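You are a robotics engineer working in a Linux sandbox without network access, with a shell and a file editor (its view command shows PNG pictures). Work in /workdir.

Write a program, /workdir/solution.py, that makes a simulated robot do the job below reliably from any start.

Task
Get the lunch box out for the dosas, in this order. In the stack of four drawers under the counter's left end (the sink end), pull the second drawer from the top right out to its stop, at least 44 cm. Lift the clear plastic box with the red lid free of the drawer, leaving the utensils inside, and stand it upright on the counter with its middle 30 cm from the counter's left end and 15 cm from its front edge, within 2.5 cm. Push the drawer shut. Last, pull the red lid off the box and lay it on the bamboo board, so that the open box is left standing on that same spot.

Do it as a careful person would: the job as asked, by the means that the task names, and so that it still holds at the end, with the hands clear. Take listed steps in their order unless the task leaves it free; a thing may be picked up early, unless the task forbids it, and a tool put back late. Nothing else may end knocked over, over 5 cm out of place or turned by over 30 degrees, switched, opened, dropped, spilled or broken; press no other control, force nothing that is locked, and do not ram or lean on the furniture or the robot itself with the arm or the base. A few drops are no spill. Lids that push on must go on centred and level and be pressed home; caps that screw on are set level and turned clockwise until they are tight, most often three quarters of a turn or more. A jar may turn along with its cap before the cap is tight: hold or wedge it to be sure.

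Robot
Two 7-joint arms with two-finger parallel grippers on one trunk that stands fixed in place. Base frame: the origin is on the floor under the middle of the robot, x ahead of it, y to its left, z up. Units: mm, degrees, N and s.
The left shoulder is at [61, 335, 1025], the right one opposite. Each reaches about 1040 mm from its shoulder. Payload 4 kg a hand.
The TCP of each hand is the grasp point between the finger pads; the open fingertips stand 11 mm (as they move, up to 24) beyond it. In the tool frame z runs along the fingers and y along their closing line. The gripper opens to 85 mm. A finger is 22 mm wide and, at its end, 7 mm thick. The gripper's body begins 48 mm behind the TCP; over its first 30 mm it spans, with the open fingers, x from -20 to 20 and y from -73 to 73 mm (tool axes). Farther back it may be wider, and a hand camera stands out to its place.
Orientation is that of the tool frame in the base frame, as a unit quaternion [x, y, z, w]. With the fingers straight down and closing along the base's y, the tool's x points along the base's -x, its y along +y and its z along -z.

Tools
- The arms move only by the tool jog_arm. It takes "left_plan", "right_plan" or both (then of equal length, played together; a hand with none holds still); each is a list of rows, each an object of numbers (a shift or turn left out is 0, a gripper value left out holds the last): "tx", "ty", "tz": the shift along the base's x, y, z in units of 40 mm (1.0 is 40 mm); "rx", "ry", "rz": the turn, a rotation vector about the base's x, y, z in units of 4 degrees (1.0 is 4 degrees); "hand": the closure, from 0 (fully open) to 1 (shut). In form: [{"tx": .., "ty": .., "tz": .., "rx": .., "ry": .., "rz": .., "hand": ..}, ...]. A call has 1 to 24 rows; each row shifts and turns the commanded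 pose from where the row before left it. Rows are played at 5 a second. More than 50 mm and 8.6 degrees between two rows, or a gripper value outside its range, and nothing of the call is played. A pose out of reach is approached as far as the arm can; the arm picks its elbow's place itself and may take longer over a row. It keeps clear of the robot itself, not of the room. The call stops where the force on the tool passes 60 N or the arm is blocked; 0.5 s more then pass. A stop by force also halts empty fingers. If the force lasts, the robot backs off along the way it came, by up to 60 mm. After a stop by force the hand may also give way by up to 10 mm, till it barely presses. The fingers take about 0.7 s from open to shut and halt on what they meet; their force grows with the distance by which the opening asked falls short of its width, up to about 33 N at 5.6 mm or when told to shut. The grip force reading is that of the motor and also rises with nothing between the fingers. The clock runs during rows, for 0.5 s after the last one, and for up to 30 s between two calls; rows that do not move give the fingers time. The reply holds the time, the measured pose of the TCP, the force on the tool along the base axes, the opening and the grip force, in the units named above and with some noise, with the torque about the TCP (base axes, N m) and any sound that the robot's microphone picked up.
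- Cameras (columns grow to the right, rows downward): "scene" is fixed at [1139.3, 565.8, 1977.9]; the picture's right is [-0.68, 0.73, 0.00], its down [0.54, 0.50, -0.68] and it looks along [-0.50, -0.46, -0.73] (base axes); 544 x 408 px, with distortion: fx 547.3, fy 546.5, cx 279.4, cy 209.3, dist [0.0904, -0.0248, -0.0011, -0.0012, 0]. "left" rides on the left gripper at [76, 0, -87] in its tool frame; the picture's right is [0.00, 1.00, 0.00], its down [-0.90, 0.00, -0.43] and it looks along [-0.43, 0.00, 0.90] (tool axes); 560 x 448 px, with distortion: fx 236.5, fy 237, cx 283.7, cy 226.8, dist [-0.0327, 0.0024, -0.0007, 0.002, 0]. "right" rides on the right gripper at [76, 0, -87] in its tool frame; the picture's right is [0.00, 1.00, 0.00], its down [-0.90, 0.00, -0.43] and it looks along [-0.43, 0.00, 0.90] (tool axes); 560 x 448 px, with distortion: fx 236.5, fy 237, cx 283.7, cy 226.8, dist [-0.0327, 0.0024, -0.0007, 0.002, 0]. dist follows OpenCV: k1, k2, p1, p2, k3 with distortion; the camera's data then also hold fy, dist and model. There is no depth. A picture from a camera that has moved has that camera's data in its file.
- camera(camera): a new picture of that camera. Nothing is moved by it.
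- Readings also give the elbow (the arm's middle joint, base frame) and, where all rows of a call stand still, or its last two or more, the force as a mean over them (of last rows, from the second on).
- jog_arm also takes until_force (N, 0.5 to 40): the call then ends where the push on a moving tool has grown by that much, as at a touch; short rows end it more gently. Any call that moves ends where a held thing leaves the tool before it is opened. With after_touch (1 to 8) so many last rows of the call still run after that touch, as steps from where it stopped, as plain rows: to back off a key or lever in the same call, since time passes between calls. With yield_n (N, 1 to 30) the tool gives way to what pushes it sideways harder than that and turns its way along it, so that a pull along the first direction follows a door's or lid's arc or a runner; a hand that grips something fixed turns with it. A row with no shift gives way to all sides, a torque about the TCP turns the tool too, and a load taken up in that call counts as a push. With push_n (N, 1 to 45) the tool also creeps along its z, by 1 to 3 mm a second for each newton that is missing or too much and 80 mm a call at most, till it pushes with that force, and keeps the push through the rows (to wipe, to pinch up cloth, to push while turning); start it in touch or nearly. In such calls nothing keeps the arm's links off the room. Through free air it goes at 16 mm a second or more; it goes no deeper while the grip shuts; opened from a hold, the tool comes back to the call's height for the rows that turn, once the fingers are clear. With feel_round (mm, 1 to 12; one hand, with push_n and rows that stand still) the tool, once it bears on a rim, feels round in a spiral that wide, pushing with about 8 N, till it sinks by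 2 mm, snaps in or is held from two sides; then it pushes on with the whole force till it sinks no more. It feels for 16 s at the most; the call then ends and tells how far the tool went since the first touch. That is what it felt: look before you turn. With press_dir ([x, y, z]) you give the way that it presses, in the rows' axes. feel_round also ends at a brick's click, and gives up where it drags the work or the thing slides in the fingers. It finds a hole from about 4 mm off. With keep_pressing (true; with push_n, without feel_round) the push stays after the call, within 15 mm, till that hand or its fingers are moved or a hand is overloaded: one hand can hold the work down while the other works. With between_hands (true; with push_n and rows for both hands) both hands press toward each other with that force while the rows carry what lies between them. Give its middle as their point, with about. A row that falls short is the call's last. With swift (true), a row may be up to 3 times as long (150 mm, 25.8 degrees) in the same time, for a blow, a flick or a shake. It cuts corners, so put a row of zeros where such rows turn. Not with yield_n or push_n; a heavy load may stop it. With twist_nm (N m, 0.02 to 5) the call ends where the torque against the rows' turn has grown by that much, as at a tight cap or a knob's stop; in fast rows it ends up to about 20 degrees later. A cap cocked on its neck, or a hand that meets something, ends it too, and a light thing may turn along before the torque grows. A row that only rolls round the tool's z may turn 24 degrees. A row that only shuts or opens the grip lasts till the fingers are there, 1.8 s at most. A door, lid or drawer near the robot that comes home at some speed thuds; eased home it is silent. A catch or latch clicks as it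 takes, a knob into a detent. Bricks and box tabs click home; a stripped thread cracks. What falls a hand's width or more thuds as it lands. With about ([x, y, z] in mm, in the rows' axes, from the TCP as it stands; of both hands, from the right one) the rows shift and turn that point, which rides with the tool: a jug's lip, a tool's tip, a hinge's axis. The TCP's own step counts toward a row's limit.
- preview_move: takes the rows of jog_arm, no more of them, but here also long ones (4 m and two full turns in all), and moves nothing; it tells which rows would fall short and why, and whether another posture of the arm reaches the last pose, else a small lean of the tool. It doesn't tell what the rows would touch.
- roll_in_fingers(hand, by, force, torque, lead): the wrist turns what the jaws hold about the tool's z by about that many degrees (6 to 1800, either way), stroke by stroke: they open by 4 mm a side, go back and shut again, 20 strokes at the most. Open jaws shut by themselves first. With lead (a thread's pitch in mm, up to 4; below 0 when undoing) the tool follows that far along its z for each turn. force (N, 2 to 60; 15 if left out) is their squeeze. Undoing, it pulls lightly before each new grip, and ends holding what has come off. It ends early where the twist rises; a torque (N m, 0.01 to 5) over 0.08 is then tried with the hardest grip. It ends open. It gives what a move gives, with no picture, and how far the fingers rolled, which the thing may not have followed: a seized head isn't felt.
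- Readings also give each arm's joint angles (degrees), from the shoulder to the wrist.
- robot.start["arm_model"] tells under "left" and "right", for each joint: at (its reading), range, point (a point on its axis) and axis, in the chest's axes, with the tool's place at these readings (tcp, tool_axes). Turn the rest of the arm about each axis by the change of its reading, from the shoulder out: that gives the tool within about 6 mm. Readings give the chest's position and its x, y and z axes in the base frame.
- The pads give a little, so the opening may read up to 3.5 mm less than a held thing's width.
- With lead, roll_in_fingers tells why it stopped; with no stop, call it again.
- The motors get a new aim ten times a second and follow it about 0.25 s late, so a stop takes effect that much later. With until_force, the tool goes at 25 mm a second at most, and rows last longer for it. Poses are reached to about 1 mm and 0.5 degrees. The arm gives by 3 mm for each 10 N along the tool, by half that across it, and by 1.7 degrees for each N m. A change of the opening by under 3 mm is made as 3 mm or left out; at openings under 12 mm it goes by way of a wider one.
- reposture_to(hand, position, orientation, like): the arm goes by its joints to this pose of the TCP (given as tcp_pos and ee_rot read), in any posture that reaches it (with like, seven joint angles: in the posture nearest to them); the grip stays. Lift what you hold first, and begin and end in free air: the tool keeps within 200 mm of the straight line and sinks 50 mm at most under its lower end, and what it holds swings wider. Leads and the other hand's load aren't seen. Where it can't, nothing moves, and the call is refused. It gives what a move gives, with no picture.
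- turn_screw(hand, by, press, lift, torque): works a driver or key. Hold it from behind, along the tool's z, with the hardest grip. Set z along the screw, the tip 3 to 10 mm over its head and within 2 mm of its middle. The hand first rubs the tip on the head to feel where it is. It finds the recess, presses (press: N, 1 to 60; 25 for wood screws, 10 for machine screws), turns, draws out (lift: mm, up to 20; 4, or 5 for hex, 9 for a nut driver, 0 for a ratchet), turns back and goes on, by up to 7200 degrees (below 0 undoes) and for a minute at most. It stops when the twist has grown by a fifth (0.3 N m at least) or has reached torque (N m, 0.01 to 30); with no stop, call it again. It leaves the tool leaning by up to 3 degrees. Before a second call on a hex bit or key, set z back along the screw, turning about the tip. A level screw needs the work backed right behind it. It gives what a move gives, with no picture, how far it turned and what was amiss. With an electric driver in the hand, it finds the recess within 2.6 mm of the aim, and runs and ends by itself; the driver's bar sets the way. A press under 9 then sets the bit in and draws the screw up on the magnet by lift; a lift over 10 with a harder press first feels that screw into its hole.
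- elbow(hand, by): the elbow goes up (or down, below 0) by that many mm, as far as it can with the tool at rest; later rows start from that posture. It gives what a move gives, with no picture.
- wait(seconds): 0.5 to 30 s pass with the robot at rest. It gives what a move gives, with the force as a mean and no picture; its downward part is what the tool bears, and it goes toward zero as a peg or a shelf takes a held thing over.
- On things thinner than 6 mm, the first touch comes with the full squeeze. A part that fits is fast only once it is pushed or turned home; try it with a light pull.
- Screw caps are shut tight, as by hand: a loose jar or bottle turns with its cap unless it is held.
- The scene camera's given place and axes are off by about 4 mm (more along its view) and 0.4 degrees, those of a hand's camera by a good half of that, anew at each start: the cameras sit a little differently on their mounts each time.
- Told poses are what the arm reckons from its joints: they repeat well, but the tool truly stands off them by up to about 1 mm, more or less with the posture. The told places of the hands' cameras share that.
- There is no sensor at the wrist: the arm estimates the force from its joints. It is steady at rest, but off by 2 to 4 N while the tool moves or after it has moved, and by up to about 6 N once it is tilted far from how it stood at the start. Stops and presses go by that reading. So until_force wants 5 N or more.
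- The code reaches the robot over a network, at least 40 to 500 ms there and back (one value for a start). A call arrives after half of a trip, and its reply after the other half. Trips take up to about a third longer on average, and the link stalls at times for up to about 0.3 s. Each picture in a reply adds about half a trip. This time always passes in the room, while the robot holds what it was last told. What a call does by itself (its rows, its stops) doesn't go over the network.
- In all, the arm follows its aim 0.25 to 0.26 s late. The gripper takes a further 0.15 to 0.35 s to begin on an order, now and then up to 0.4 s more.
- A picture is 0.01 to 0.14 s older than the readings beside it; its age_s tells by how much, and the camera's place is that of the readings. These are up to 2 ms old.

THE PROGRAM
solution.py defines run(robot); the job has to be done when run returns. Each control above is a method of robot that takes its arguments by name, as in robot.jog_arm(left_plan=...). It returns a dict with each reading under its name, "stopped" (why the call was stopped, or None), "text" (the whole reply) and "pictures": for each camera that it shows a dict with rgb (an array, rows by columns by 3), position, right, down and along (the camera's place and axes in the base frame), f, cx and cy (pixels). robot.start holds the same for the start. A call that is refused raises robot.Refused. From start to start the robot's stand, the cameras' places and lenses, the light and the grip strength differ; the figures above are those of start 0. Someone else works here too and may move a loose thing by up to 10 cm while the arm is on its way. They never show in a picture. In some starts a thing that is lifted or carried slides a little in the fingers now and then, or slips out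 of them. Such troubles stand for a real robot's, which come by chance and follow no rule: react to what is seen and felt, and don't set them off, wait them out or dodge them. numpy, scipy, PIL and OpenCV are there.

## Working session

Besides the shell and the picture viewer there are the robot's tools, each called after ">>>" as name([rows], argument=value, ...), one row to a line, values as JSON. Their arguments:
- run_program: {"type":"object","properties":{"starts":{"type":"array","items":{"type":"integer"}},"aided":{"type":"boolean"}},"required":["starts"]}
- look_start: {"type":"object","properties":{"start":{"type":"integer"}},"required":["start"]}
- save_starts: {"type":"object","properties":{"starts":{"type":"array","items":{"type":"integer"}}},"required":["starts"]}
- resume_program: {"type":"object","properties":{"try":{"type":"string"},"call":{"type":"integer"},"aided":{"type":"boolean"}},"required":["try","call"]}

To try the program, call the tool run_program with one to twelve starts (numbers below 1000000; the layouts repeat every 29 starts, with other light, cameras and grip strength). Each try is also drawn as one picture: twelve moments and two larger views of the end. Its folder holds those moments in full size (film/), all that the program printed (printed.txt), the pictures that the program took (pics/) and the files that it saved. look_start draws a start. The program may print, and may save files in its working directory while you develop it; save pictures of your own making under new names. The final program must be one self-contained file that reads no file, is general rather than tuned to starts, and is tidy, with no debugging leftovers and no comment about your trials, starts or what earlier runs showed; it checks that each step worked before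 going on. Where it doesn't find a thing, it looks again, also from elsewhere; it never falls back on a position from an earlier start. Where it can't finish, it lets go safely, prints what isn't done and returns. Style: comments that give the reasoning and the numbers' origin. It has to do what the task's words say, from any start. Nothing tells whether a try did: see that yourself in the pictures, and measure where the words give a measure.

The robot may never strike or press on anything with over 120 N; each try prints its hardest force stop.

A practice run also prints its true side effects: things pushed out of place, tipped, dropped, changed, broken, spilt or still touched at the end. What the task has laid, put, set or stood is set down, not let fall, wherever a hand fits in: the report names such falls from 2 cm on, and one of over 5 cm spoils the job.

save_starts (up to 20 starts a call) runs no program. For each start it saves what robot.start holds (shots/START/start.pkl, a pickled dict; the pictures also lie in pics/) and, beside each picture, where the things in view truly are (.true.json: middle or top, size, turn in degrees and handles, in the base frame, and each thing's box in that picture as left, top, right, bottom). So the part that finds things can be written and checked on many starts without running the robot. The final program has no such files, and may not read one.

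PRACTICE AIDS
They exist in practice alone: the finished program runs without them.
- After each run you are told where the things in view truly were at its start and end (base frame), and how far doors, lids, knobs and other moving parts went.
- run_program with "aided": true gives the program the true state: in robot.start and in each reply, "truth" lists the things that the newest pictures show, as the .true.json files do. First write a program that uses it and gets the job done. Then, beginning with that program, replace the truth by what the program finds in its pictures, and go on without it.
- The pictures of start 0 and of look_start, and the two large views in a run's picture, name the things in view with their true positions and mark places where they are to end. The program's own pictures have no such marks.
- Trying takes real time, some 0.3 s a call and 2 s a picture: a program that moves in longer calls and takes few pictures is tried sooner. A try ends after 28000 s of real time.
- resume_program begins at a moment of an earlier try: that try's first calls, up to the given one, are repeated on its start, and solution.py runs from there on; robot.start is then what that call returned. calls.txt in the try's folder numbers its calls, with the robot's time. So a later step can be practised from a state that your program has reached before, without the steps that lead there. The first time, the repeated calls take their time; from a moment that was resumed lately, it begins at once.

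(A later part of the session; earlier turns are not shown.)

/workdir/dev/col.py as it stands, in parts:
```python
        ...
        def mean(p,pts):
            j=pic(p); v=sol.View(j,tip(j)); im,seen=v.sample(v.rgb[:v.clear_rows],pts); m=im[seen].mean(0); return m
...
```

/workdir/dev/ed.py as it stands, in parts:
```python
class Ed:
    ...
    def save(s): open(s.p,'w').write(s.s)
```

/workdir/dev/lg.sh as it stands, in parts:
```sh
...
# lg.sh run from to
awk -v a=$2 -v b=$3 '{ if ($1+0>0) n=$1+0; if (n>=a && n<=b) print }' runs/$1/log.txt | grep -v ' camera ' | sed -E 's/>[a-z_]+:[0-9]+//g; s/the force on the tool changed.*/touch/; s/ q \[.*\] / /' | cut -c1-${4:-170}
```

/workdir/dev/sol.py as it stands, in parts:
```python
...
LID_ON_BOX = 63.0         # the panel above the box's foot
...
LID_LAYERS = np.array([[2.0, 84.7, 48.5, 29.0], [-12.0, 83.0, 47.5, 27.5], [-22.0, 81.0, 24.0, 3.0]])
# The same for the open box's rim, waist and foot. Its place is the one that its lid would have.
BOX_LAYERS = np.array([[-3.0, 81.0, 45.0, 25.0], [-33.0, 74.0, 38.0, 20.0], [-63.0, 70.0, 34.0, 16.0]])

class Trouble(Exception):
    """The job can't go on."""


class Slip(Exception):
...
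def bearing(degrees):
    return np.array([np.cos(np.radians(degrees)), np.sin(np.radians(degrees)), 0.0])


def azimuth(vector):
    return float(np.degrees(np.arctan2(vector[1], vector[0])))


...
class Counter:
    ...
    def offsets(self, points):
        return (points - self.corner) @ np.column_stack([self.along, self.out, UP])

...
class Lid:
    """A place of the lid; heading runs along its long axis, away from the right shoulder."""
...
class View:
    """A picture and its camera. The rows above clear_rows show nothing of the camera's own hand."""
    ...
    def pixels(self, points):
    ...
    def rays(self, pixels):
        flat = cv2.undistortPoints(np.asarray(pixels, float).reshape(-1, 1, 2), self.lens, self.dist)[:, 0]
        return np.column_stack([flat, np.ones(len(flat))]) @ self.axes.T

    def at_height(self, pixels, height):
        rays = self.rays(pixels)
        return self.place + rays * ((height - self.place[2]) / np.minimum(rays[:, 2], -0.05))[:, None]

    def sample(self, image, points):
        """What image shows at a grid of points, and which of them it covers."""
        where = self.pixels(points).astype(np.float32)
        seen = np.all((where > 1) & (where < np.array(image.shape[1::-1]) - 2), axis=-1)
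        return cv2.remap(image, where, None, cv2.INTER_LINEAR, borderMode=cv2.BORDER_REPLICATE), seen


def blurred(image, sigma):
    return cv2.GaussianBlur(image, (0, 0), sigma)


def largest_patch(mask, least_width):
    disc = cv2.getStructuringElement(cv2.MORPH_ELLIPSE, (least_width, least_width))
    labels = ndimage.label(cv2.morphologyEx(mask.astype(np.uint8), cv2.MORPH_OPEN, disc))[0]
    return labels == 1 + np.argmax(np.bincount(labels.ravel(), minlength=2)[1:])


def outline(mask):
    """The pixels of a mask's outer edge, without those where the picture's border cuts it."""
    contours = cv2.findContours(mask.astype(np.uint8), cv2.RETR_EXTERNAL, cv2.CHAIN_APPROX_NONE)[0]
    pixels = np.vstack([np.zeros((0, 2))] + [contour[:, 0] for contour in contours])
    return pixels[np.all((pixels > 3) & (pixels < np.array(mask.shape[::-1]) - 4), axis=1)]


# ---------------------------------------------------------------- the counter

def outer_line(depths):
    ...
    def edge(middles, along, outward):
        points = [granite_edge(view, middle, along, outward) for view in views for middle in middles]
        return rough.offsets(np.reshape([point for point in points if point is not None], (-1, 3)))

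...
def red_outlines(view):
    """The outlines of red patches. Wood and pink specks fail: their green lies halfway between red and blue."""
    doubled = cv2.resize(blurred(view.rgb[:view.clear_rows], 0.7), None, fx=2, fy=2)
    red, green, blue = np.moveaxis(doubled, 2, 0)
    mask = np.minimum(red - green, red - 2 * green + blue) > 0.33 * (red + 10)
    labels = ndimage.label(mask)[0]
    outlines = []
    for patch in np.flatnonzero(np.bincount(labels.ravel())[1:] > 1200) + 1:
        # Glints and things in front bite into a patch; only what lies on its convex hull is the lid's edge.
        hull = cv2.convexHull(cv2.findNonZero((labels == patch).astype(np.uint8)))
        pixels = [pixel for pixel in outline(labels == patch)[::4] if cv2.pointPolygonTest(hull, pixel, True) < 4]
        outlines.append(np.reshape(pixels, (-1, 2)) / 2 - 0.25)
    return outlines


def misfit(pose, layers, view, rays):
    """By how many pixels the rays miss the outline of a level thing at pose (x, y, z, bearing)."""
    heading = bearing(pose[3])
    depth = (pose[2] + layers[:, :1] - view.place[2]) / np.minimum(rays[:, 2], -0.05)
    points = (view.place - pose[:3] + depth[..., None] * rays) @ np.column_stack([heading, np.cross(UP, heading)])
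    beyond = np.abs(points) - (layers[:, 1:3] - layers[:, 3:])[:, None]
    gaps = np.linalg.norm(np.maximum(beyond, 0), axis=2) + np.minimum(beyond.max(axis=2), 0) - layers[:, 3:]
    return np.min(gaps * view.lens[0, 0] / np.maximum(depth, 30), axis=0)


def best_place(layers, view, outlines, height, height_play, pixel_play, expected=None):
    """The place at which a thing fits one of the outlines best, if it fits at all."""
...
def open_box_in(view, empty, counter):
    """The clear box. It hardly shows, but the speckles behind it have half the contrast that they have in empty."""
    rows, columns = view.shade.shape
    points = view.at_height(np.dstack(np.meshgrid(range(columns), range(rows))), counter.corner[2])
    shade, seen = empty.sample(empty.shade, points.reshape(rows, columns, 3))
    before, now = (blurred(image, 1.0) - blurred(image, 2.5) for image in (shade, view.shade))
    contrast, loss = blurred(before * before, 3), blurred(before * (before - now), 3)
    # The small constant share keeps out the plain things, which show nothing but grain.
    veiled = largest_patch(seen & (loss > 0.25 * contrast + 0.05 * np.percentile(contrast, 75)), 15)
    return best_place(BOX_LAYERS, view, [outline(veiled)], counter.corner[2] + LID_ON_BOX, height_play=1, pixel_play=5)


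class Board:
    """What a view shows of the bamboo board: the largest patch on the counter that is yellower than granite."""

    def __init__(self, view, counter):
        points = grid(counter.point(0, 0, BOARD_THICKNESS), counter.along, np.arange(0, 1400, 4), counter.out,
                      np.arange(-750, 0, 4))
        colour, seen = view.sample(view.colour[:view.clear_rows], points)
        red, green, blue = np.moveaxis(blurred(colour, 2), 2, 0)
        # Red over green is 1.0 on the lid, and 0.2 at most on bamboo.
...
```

>>> run_program(starts=[17,410,490,447,309,515], aided=true)

```text
start 17: the program ran to its end; ended at 251 s after 130 calls; force stops 0; side effects: none; picture: runs/047_start17/film.png
truly, at the start (base frame, mm): second left drawer unit drawer middle [890.0, -29.0, 636.0], slid to 0.0 (shut 0.0, open 475.0); counter front strip top [345.0, -542.0, 900.0], turned -128.0 degrees
truly, at the end (base frame, mm): second left drawer unit drawer middle [890.0, -29.0, 636.0], slid to 0.0 (shut 0.0, open 475.0); food box middle [795.0, -1.0, 930.0], turned 174.0 degrees; counter front strip top [345.0, -542.0, 900.0], turned -128.0 degrees; water jug middle [929.0, -186.0, 972.0], turned 72.0 degrees; kitchen scale tare button middle [985.0, -8.0, 919.0], slid to -0.0 (shut 0.0, open 2.0); top left drawer unit drawer middle [890.0, -29.0, 780.0], slid to 0.0 (shut 0.0, open 475.0); lid middle [756.0, -482.0, 936.0], turned 167.0 degrees; bamboo board middle [763.0, -493.0, 909.0], turned -128.0 degrees
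truly, parts that move: second left drawer unit drawer slides from 0 (shut) to 475 (open) mm: 0 at the start, 0 to 475 on the way, 0 at the end; kitchen scale tare button slides from 0 (shut) to 2 (open) mm: -0 at the start, -0 to -0 on the way, -0 at the end; top left drawer unit drawer slides from 0 (shut) to 475 (open) mm: 0 at the start, 0 to 0 on the way, 0 at the end; third left drawer unit drawer slides from 0 (shut) to 475 (open) mm: 0 at the start, 0 to 0 on the way, 0 at the end; left pan cupboard door turns from 0 (shut) to 108 (open) degrees: 0 at the start, 0 to 0 on the way, 0 at the end
The open box is off its spot; sliding it back.
Done: the open box stands on its spot, the drawer is shut and the lid lies on the board.
spot [793.  -2.]

start 410: the program ran to its end; ended at 236 s after 130 calls; force stops 0; side effects: none; picture: runs/047_start410/film.png
truly, at the start (base frame, mm): second left drawer unit drawer middle [838.0, -12.0, 636.0], slid to 0.0 (shut 0.0, open 475.0); counter front strip top [293.0, -526.0, 900.0], turned -128.0 degrees
truly, at the end (base frame, mm): second left drawer unit drawer middle [838.0, -12.0, 636.0], slid to 0.0 (shut 0.0, open 475.0); food box middle [746.0, 15.0, 930.0], turned 177.0 degrees; counter front strip top [293.0, -526.0, 900.0], turned -128.0 degrees; water jug middle [876.0, -170.0, 972.0], turned 72.0 degrees; kitchen scale tare button middle [932.0, 9.0, 919.0], slid to -0.0 (shut 0.0, open 2.0); top left drawer unit drawer middle [838.0, -12.0, 780.0], slid to 0.0 (shut 0.0, open 475.0); lid middle [704.0, -469.0, 936.0], turned 168.0 degrees; bamboo board middle [710.0, -476.0, 909.0], turned -128.0 degrees
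truly, parts that move: second left drawer unit drawer slides from 0 (shut) to 475 (open) mm: 0 at the start, 0 to 463.2 on the way, 0 at the end; kitchen scale tare button slides from 0 (shut) to 2 (open) mm: -0 at the start, -0 to -0 on the way, -0 at the end; top left drawer unit drawer slides from 0 (shut) to 475 (open) mm: 0 at the start, 0 to 0 on the way, 0 at the end; third left drawer unit drawer slides from 0 (shut) to 475 (open) mm: 0 at the start, 0 to 0 on the way, 0 at the end; left pan cupboard door turns from 0 (shut) to 108 (open) degrees: 0 at the start, 0 to 0 on the way, 0 at the end
The open box is off its spot; sliding it back.
Done: the open box stands on its spot, the drawer is shut and the lid lies on the board.
spot [740.  13.]

start 490: the program ran to its end; ended at 296 s after 140 calls; force stops 0; side effects: none; picture: runs/047_start490/film.png
truly, at the start (base frame, mm): second left drawer unit drawer middle [842.0, -7.0, 636.0], slid to 0.0 (shut 0.0, open 475.0); counter front strip top [295.0, -519.0, 900.0], turned -128.0 degrees
truly, at the end (base frame, mm): second left drawer unit drawer middle [842.0, -7.0, 636.0], slid to 0.2 (shut 0.0, open 475.0); food box middle [746.0, 31.0, 930.0], turned 178.0 degrees; counter front strip top [295.0, -519.0, 900.0], turned -128.0 degrees; water jug middle [880.0, -165.0, 972.0], turned 72.0 degrees; kitchen scale tare button middle [936.0, 14.0, 919.0], slid to -0.0 (shut 0.0, open 2.0); top left drawer unit drawer middle [842.0, -7.0, 780.0], slid to 0.0 (shut 0.0, open 475.0); lid middle [715.0, -467.0, 936.0], turned 167.0 degrees; bamboo board middle [713.0, -471.0, 909.0], turned -128.0 degrees
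truly, parts that move: second left drawer unit drawer slides from 0 (shut) to 475 (open) mm: 0 at the start, 0 to 469.1 on the way, 0.2 at the end; kitchen scale tare button slides from 0 (shut) to 2 (open) mm: -0 at the start, -0 to -0 on the way, -0 at the end; top left drawer unit drawer slides from 0 (shut) to 475 (open) mm: 0 at the start, 0 to 0 on the way, 0 at the end; third left drawer unit drawer slides from 0 (shut) to 475 (open) mm: 0 at the start, 0 to 0 on the way, 0 at the end; left pan cupboard door turns from 0 (shut) to 108 (open) degrees: 0 at the start, 0 to 0 on the way, 0 at the end
The open box is off its spot; sliding it back.
The open box is off its spot; sliding it back.
Done: the open box stands on its spot, the drawer is shut and the lid lies on the board.
spot [741.  24.]

start 447: the program ran to its end; ended at 253 s after 136 calls; force stops 0; side effects: none; picture: runs/047_start447/film.png
truly, at the start (base frame, mm): second left drawer unit drawer middle [838.0, -236.0, 636.0], slid to 0.0 (shut 0.0, open 475.0); counter front strip top [202.0, -630.0, 900.0], turned -140.0 degrees
truly, at the end (base frame, mm): second left drawer unit drawer middle [838.0, -236.0, 636.0], slid to -0.0 (shut 0.0, open 475.0); food box middle [753.0, -184.0, 930.0], turned 162.0 degrees; counter front strip top [202.0, -630.0, 900.0], turned -140.0 degrees; water jug middle [845.0, -398.0, 972.0], turned 60.0 degrees; kitchen scale tare button middle [935.0, -234.0, 919.0], slid to -0.0 (shut 0.0, open 2.0); lid middle [624.0, -660.0, 936.0], turned 149.0 degrees
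truly, parts that move: second left drawer unit drawer slides from 0 (shut) to 475 (open) mm: 0 at the start, 0 to 475 on the way, -0 at the end; kitchen scale tare button slides from 0 (shut) to 2 (open) mm: -0 at the start, -0 to -0 on the way, -0 at the end; top left drawer unit drawer slides from 0 (shut) to 475 (open) mm: 0 at the start, 0 to 0 on the way, 0 at the end; third left drawer unit drawer slides from 0 (shut) to 475 (open) mm: 0 at the start, 0 to 0 on the way, 0 at the end; left pan cupboard door turns from 0 (shut) to 108 (open) degrees: 0 at the start, 0 to 0 on the way, 0 at the end
The open box is off its spot; sliding it back.
Stopped: the open box was not found standing upright. Not done: see that the open box stands on its spot.
spot [ 750. -188.]

start 309: the program ran to its end; ended at 227 s after 131 calls; force stops 0; side effects: none; picture: runs/047_start309/film.png
truly, at the start (base frame, mm): second left drawer unit drawer middle [892.0, -211.0, 636.0], slid to 0.0 (shut 0.0, open 475.0)
truly, at the end (base frame, mm): second left drawer unit drawer middle [892.0, -211.0, 636.0], slid to 0.2 (shut 0.0, open 475.0); food box middle [805.0, -160.0, 930.0], turned 162.0 degrees; counter front strip top [244.0, -586.0, 900.0], turned -141.0 degrees; water jug middle [894.0, -373.0, 972.0], turned 59.0 degrees; kitchen scale tare button middle [989.0, -212.0, 919.0], slid to -0.0 (shut 0.0, open 2.0); top left drawer unit drawer middle [892.0, -211.0, 780.0], slid to 0.0 (shut 0.0, open 475.0); lid middle [659.0, -620.0, 936.0], turned 155.0 degrees; bamboo board middle [661.0, -634.0, 909.0], turned -141.0 degrees
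truly, parts that move: second left drawer unit drawer slides from 0 (shut) to 475 (open) mm: 0 at the start, 0 to 475 on the way, 0.2 at the end; kitchen scale tare button slides from 0 (shut) to 2 (open) mm: -0 at the start, -0 to -0 on the way, -0 at the end; top left drawer unit drawer slides from 0 (shut) to 475 (open) mm: 0 at the start, 0 to 0 on the way, 0 at the end; third left drawer unit drawer slides from 0 (shut) to 475 (open) mm: 0 at the start, 0 to 0 on the way, 0 at the end; left pan cupboard door turns from 0 (shut) to 108 (open) degrees: 0 at the start, 0 to 0 on the way, 0 at the end; dial turns from 0 (shut) to 355 (open) degrees: 0 at the start, 0 to 0 on the way, 0 at the end
The open box is off its spot; sliding it back.
Done: the open box stands on its spot, the drawer is shut and the lid lies on the board.
spot [ 805. -163.]

start 515: the program ran to its end; ended at 270 s after 135 calls; force stops 0; side effects: none; picture: runs/047_start515/film.png
truly, at the start (base frame, mm): second left drawer unit drawer middle [908.0, -177.0, 636.0], slid to 0.0 (shut 0.0, open 475.0); counter front strip top [286.0, -594.0, 900.0], turned -138.0 degrees
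truly, at the end (base frame, mm): second left drawer unit drawer middle [908.0, -177.0, 636.0], slid to 0.0 (shut 0.0, open 475.0); food box middle [819.0, -134.0, 930.0], turned 165.0 degrees; counter front strip top [286.0, -594.0, 900.0], turned -138.0 degrees; water jug middle [920.0, -339.0, 972.0], turned 62.0 degrees; kitchen scale tare button middle [1005.0, -172.0, 919.0], slid to -0.0 (shut 0.0, open 2.0); top left drawer unit drawer middle [908.0, -177.0, 780.0], slid to 0.0 (shut 0.0, open 475.0); lid middle [708.0, -607.0, 936.0], turned 157.0 degrees; bamboo board middle [706.0, -614.0, 909.0], turned -138.0 degrees
truly, parts that move: second left drawer unit drawer slides from 0 (shut) to 475 (open) mm: 0 at the start, 0 to 475 on the way, 0 at the end; kitchen scale tare button slides from 0 (shut) to 2 (open) mm: -0 at the start, -0 to -0 on the way, -0 at the end; top left drawer unit drawer slides from 0 (shut) to 475 (open) mm: 0 at the start, 0 to 0 on the way, 0 at the end; third left drawer unit drawer slides from 0 (shut) to 475 (open) mm: 0 at the start, 0 to 0 on the way, 0 at the end; left pan cupboard door turns from 0 (shut) to 108 (open) degrees: 0 at the start, 0 to 0 on the way, 0 at the end
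The open box is off its spot; sliding it back.
Done: the open box stands on its spot, the drawer is shut and the lid lies on the board.
spot [ 817. -131.]
```

```bash
cd /workdir; cp dev/sol.py solution.py; for s in 17 410 490 447 309 515; do echo == $s; grep BOX runs/047_start$s/log.txt | cut -c5-; done; grep -c "out of reach" runs/047_*/log.txt
```

```text
== 17
truth-spot [-5, -3] seen-truth [[2, 1], [1, 1], [3, 1]]
truth-spot [67, 4] seen-truth [[-1, 3], [1, 2], [1, 0]]
side -1
end truth-spot [-2, -1]
== 410
truth-spot [-4, -5] seen-truth [[3, 0], [3, 1], [3, 2]]
truth-spot [-79, -30] seen-truth [[6, 2], [9, 3], [6, 0]]
side -1
end truth-spot [-6, -4]
== 490
truth-spot [-6, -5] seen-truth [[-1, 4], [0, 4], [2, 4]]
truth-spot [-47, 24] seen-truth [[0, 6], [1, 8], [2, 8]]
side -1
end truth-spot [-8, 1]
== 447
truth-spot [-2, -4] seen-truth [[2, 1], [-1, 1], [1, 1]]
truth-spot [-40, 8] seen-truth [[0, 2], [3, 2], [2, 1]]
side -1
== 309
truth-spot [-1, -4] seen-truth [[2, 0], [-1, -1], [0, 1]]
truth-spot [-65, -24] seen-truth [[3, 0], [4, 0], [4, 1]]
side -1
end truth-spot [-2, 3]
== 515
truth-spot [-2, -3] seen-truth [[-1, 1], [-2, 0], [1, 3]]
truth-spot [-75, 2] seen-truth [[-1, 3], [-3, 4], [-2, 4]]
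side 1
end truth-spot [0, -3]
runs/047_start17/log.txt:0
runs/047_start309/log.txt:0
runs/047_start410/log.txt:0
runs/047_start447/log.txt:0
runs/047_start490/log.txt:0
runs/047_start515/log.txt:0
```

```bash
cd /workdir; tail -12 runs/047_start447/log.txt | sed -E 's/>[a-z_]+:[0-9]+//g' | cut -c1-120; cat > dev/tb.py <<'E'
import sys,glob,pickle,json; sys.path.insert(0,'dev')
import sol; from sol import *
from PIL import Image
def mk(c,d):
    o=c.__new__(c); o.__dict__.update(d); return o
def load(run):
    return [dict(view=mk(View,d['view']),empty=mk(View,d['empty']),counter=mk(Counter,d['counter']),truth=mk(Lid,d['truth']),spot=mk(Lid,d['spot'])) for d in pickle.load(open(run+'/box.pkl','rb'))]
def fromfile(f,like):
    j=json.load(open(f[:-4]+'.json')); j['rgb']=np.array(Image.open(f).convert('RGB'))
    v=View(j,np.array(j['position'])+100*np.array(j['along'])); v.clear_rows=like.clear_rows; v.shade=v.colour[:v.clear_rows].mean(axis=2); return v
def cases():
    C=[]
    for p in sorted(glob.glob('runs/*/box.pkl')):
        r=p[:-8]; L=load(r)
        C+=[dict(c,name=r[5:]+'/%d'%i) for i,c in enumerate(L)]
        if r.endswith('047_start447'):
            for f in sorted(glob.glob(r+'/pics/*_right.png'))[-3:]:
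                C.append(dict(L[0],view=fromfile(f,L[0]['view']),truth=Lid(np.array([753,-184,963.]),bearing(162)),name='447/'+f[-13:-10]))
    return C
E
python3 - <<'E'
import sys; sys.path.insert(0,'dev')
from tb import *
C=cases(); pickle.dump([{k:(vars(v) if hasattr(v,'__dict__') else v) for k,v in c.items()} for c in C if c['name'].startswith('447/')],open('dev/extra447.pkl','wb'))
rows=[]
for c in [c for c in C if c['name'].startswith('447/')][:1]+[c for c in C if c['name'] in('047_start447/0','047_start490/4')]:
    view,empty,counter=c['view'],c['empty'],c['counter']
    r,cl=view.shade.shape
    pts=view.at_height(np.dstack(np.meshgrid(range(cl),range(r))),counter.corner[2])
    sh,seen=empty.sample(empty.shade,pts.reshape(r,cl,3))
    b,n=(blurred(i,1.0)-blurred(i,2.5) for i in(sh,view.shade))
    con,loss=blurred(b*b,3),blurred(b*(b-n),3)
    m=largest_patch(seen&(loss>.25*con+.05*np.percentile(con,75)),15)
    k=np.clip(loss/(con+.2*np.percentile(con,75)),0,1)*255
    im=np.dstack([k]*3); 
    for x,y in outline(m).astype(int): im[y,x]=(255,0,0)
    rows.append(np.hstack([np.clip(view.rgb[:r],0,255)[20:220,180:480],im[20:220,180:480]]))
Image.fromarray(np.vstack(rows).astype(np.uint8)).resize((840,840)).save('/tmp/m.png')
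E
```

```text
125 t236 slide_open_box:925 R [685.4, -122.5, 1046.3] F [1.0, -0.5, 0.3] w 34.3 q [47, 37, 39, 66, -8, 59, -34] 
126 t237 cross_over:672 R [685.3, -122.1, 1109.1] F [0.4, 0.0, 0.0] w 34.3 q [45, 36, 39, 56, -7, 70, -33] 
127 t239 cross_over:673 R [591.0, -270.9, 1109.4] F [-0.2, 1.0, 0.2] w 34.3 q [-9, 13, -1, 90, -31, 56, 61] 
128 camera right look_at_spot:554 [('food box', [753.0, -184.0, 930.0], 162.0, 0, None), ('lid', [624.0, -660.0, 936.0],
129 t241 cross_over:673 R [556.6, -299.8, 1108.3] F [-0.1, 0.7, -0.4] w 34.3 q [-13, 9, 0, 95, -33, 58, 68] 
130 camera right look_at_spot:554 [('food box', [753.0, -184.0, 930.0], 162.0, 0, None), ('lid', [624.0, -660.0, 936.0],
131 t243 cross_over:673 R [613.5, -251.3, 1109.3] F [-0.4, 1.0, -0.2] w 34.3 q [-6, 16, -2, 86, -29, 56, 57] 
132 camera right look_at_spot:554 [('food box', [753.0, -184.0, 930.0], 162.0, 0, None)]
133 t244 open_to:502 R [613.6, -251.2, 1109.3] F [-0.5, 0.5, -0.1] w 56.4 q [-6, 16, -2, 87, -29, 55, 58] 
134 t248 let_go:944 R [583.0, -277.6, 1166.7] F [-0.7, 0.6, 0.1] w 56.4 q [-10, 11, 0, 82, -29, 66, 57] {'until_force': 
135 t249 open_to:502 L [504.1, -107.4, 1043.3] F [-0.4, 0.1, -0.3] w 85.1 q [65, 27, 1, 114, -70, -45, 40] 
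136 t253 let_go:944 L [442.2, -88.0, 1070.6] F [-0.8, -0.6, 0.6] w 85.1 q [71, 19, -1, 119, -78, -50, 45] {'until_force'
```

View /tmp/m.png

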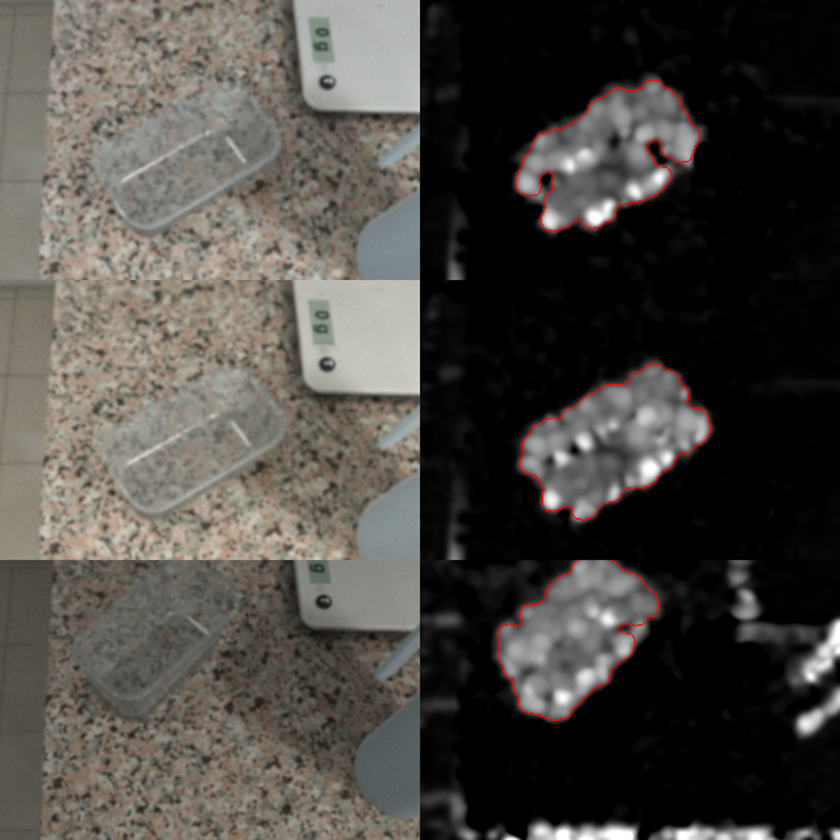

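```bash
cd /workdir; python3 - <<'E'
p='dev/sol.py'; s=open(p).read()
def rep(a,b):
    global s
    assert s.count(a)==1,a
    s=s.replace(a,b)
def between(a,b,new):
    global s
    i=s.index(a); j=s.index(b,i); s=s[:i]+new+s[j:]
rep('''# ---------------------------------------------------------------- the counter
''','''def convex_outline(mask):
    """Glints and things in front bite into a patch; only what lies on its convex hull is the thing's own edge."""
    hull = cv2.convexHull(cv2.findNonZero(mask.astype(np.uint8)))
    return np.reshape([pixel for pixel in outline(mask)[::4] if cv2.pointPolygonTest(hull, pixel, True) < 4], (-1, 2))


def large_patches(mask, least_area):
    labels = ndimage.label(mask)[0]
    return [labels == label for label in np.flatnonzero(np.bincount(labels.ravel())[1:] > least_area) + 1]


# ---------------------------------------------------------------- the counter
''')
between('''    labels = ndimage.label(mask)[0]
    outlines = []''','def misfit','''    return [convex_outline(patch) / 2 - 0.25 for patch in large_patches(mask, 1200)]


''')
between('    # The small constant share','class Board:','''    # The small constant share keeps out the plain things, which show nothing but grain.
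    veiled = ndimage.median_filter(seen & (loss > 0.25 * contrast + 0.05 * np.percentile(contrast, 75)), 11)
    outlines = [convex_outline(patch) for patch in large_patches(veiled, 3000)]
    return best_place(BOX_LAYERS, view, outlines, counter.corner[2] + LID_ON_BOX, height_play=1, pixel_play=4)


''')
open(p,'w').write(s); compile(s,p,'exec')
E
cat > dev/tb2.py <<'E'
import sys; sys.path.insert(0,'dev')
from tb import *
C=cases(); bp=sol.best_place; O=[]
def spy(layers,view,outlines,*a,**k): O.append(outlines); return bp(layers,view,outlines,*a,**k)
sol.best_place=spy
def ev(C,tag):
    E=[];miss=[]
    for c in C:
        b=sol.open_box_in(c['view'],c['empty'],c['counter'])
        if b is None: miss.append(c['name'])
        else: E.append((c['counter'].offsets(b.middle)-c['counter'].offsets(c['truth'].middle))[:2])
    E=np.array(E); print(tag,len(C),'miss',miss,'mean',E.mean(0).round(1),'max',np.hypot(*E.T).max().round(1))
ev(C,'plain')
if 'fit' in sys.argv:
    D=[(c,c['view'].rays(min(o,key=lambda p:np.linalg.norm(p.mean(0)-c['view'].pixels(c['truth'].middle)) if len(p) else 1e9))) for c,o in zip(C,O)]
    def lay(x): return np.array([[-3,*x[:3]],[-63,*x[3:6]]])
    def res(x): return np.concatenate([misfit([*(c['truth'].middle+[*x[6+2*i:8+2*i],0]),azimuth(c['truth'].heading)],lay(x),c['view'],r) for i,(c,r) in enumerate(D)]+[x[6:]*.5])
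    f=least_squares(res,[81,45,25,70,34,16]+[0]*2*len(D),loss='soft_l1'); print(lay(f.x).round(1),np.percentile(abs(f.fun),[50,70,95]).round(1))
else:
    R=[]
    for c,o in zip(C,O):
        b=bp(sol.BOX_LAYERS,c['view'],o,c['truth'].middle[2],1,99)
        R.append(min(np.percentile(abs(misfit([*b.middle,azimuth(b.heading)],sol.BOX_LAYERS,c['view'],c['view'].rays(p))),70) for p in o if len(p)>=30))
    print('resid70',np.percentile(R,[50,90,100]).round(1),'points min',min(max(map(len,o)) for o in O))
    rng=np.random.default_rng(0)
    def deg(v,g,bl,n):
        w=mk(View,vars(v)); im=v.rgb*g; im=blurred(im,bl) if bl else im
        w.shade=np.log(np.clip(im+rng.normal(0,n,im.shape),0,255)+6).astype(np.float32)[:v.clear_rows].mean(2); return w
    for tag,a in dict(noise=(1,0,8),blur=(1,1.2,2),dark=(.45,0,3)).items():
        ev([dict(c,view=deg(c['view'],*a),empty=deg(c['empty'],*a)) for c in C],tag)
    print('empty vs empty',[sol.open_box_in(deg(c['empty'],1,0,5),c['empty'],c['counter']) for c in C[::9]])
E
python3 dev/tb2.py fit
```

```text
plain 51 miss ['044_start444/3'] mean [1.7 1.9] max 8.1
[[ -3.   80.9  45.2  28.9]
 [-63.   71.7  34.7  29.1]] [1.4 2.2 4.6]
```

```bash
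cd /workdir; python3 - <<'E'
p='dev/sol.py'; s=open(p).read()
a=s.index("# The same for the open box's"); b=s.index('\n\n\nclass Trouble')
s=s[:a]+'''# The same for the open box's rim and foot. Its place is the one that its lid would have.
BOX_LAYERS = np.array([[-3.0, 81.0, 45.0, 29.0], [-63.0, 72.0, 35.0, 29.0]])'''+s[b:]
s=s.replace('height_play=1, pixel_play=4)','height_play=1, pixel_play=5)')
open(p,'w').write(s)
E
python3 dev/tb2.py 2>&1 | tail -8
```

```text
plain 51 miss ['044_start444/3'] mean [1.6 2. ] max 8.3
resid70 [2.1 2.6 5.2] points min 54
noise 51 miss ['044_start444/3'] mean [1.7 2. ] max 8.6
blur 51 miss [] mean [2.1 2. ] max 8.5
dark 51 miss ['044_start444/3'] mean [1.7 1.9] max 8.3
empty vs empty [None, None, None, None, None, None]
```

```bash
cd /workdir; python3 - <<'E'
import sys; sys.path.insert(0,'dev')
from tb import *
c=[c for c in cases() if c['name']=='044_start444/3'][0]
bp=sol.best_place; O=[]
sol.best_place=lambda l,v,o,*a,**k:O.extend(o)
sol.open_box_in(c['view'],c['empty'],c['counter'])
im=np.clip(c['view'].rgb,0,255).astype(np.uint8)
for p in O:
    for x,y in p.astype(int): im[y,x]=(255,0,0)
Image.fromarray(im[20:220,180:480]).resize((600,400),0).save('/tmp/m.png')
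E
```

```text
(no output)
```

View /tmp/m.png

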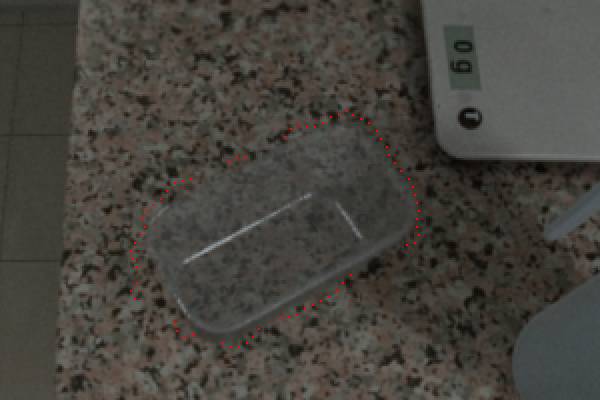

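```bash
cd /workdir; python3 - <<'E'
p='dev/sol.py'; s=open(p).read()
a=s.index("    contrast, loss = blurred"); b=s.index('    outlines = [convex_outline(patch) for patch in large_patches(veiled')
s=s[:a]+'''    contrast, kept = blurred(before * before, 3), blurred(before * now, 3)
    speckled = seen & (contrast > np.percentile(contrast, 70))
    # Most of the granite is bare, which tells what a change of exposure has done to all of it.
    kept /= np.median(kept[speckled] / contrast[speckled])
    # The small constant share keeps out the plain things, which show nothing but grain.
    veiled = ndimage.median_filter(seen & (kept < 0.75 * contrast - 0.05 * contrast[speckled].min()), 11)
'''+s[b:]
s=s.replace('"""The clear box. It hardly shows, but the speckles behind it have half the contrast that they have in empty."""',
 '"""The clear box hardly shows, but it halves the contrast that the speckles have in a view of the empty counter."""')
open(p,'w').write(s); print([i+1 for i,l in enumerate(s.splitlines()) if len(l)>120])
E
python3 dev/tb2.py 2>&1 | tail -8; cp dev/sol.py solution.py; cp dev/sol.py dev/sol_v6.py
```

```text
[]
plain 51 miss [] mean [1.7 2. ] max 8.1
resid70 [2.  2.5 3. ] points min 57
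noise 51 miss [] mean [1.7 2. ] max 8.6
blur 51 miss [] mean [2.1 2. ] max 8.4
dark 51 miss [] mean [1.8 2. ] max 8.3
empty vs empty [None, None, None, None, None, None]
```

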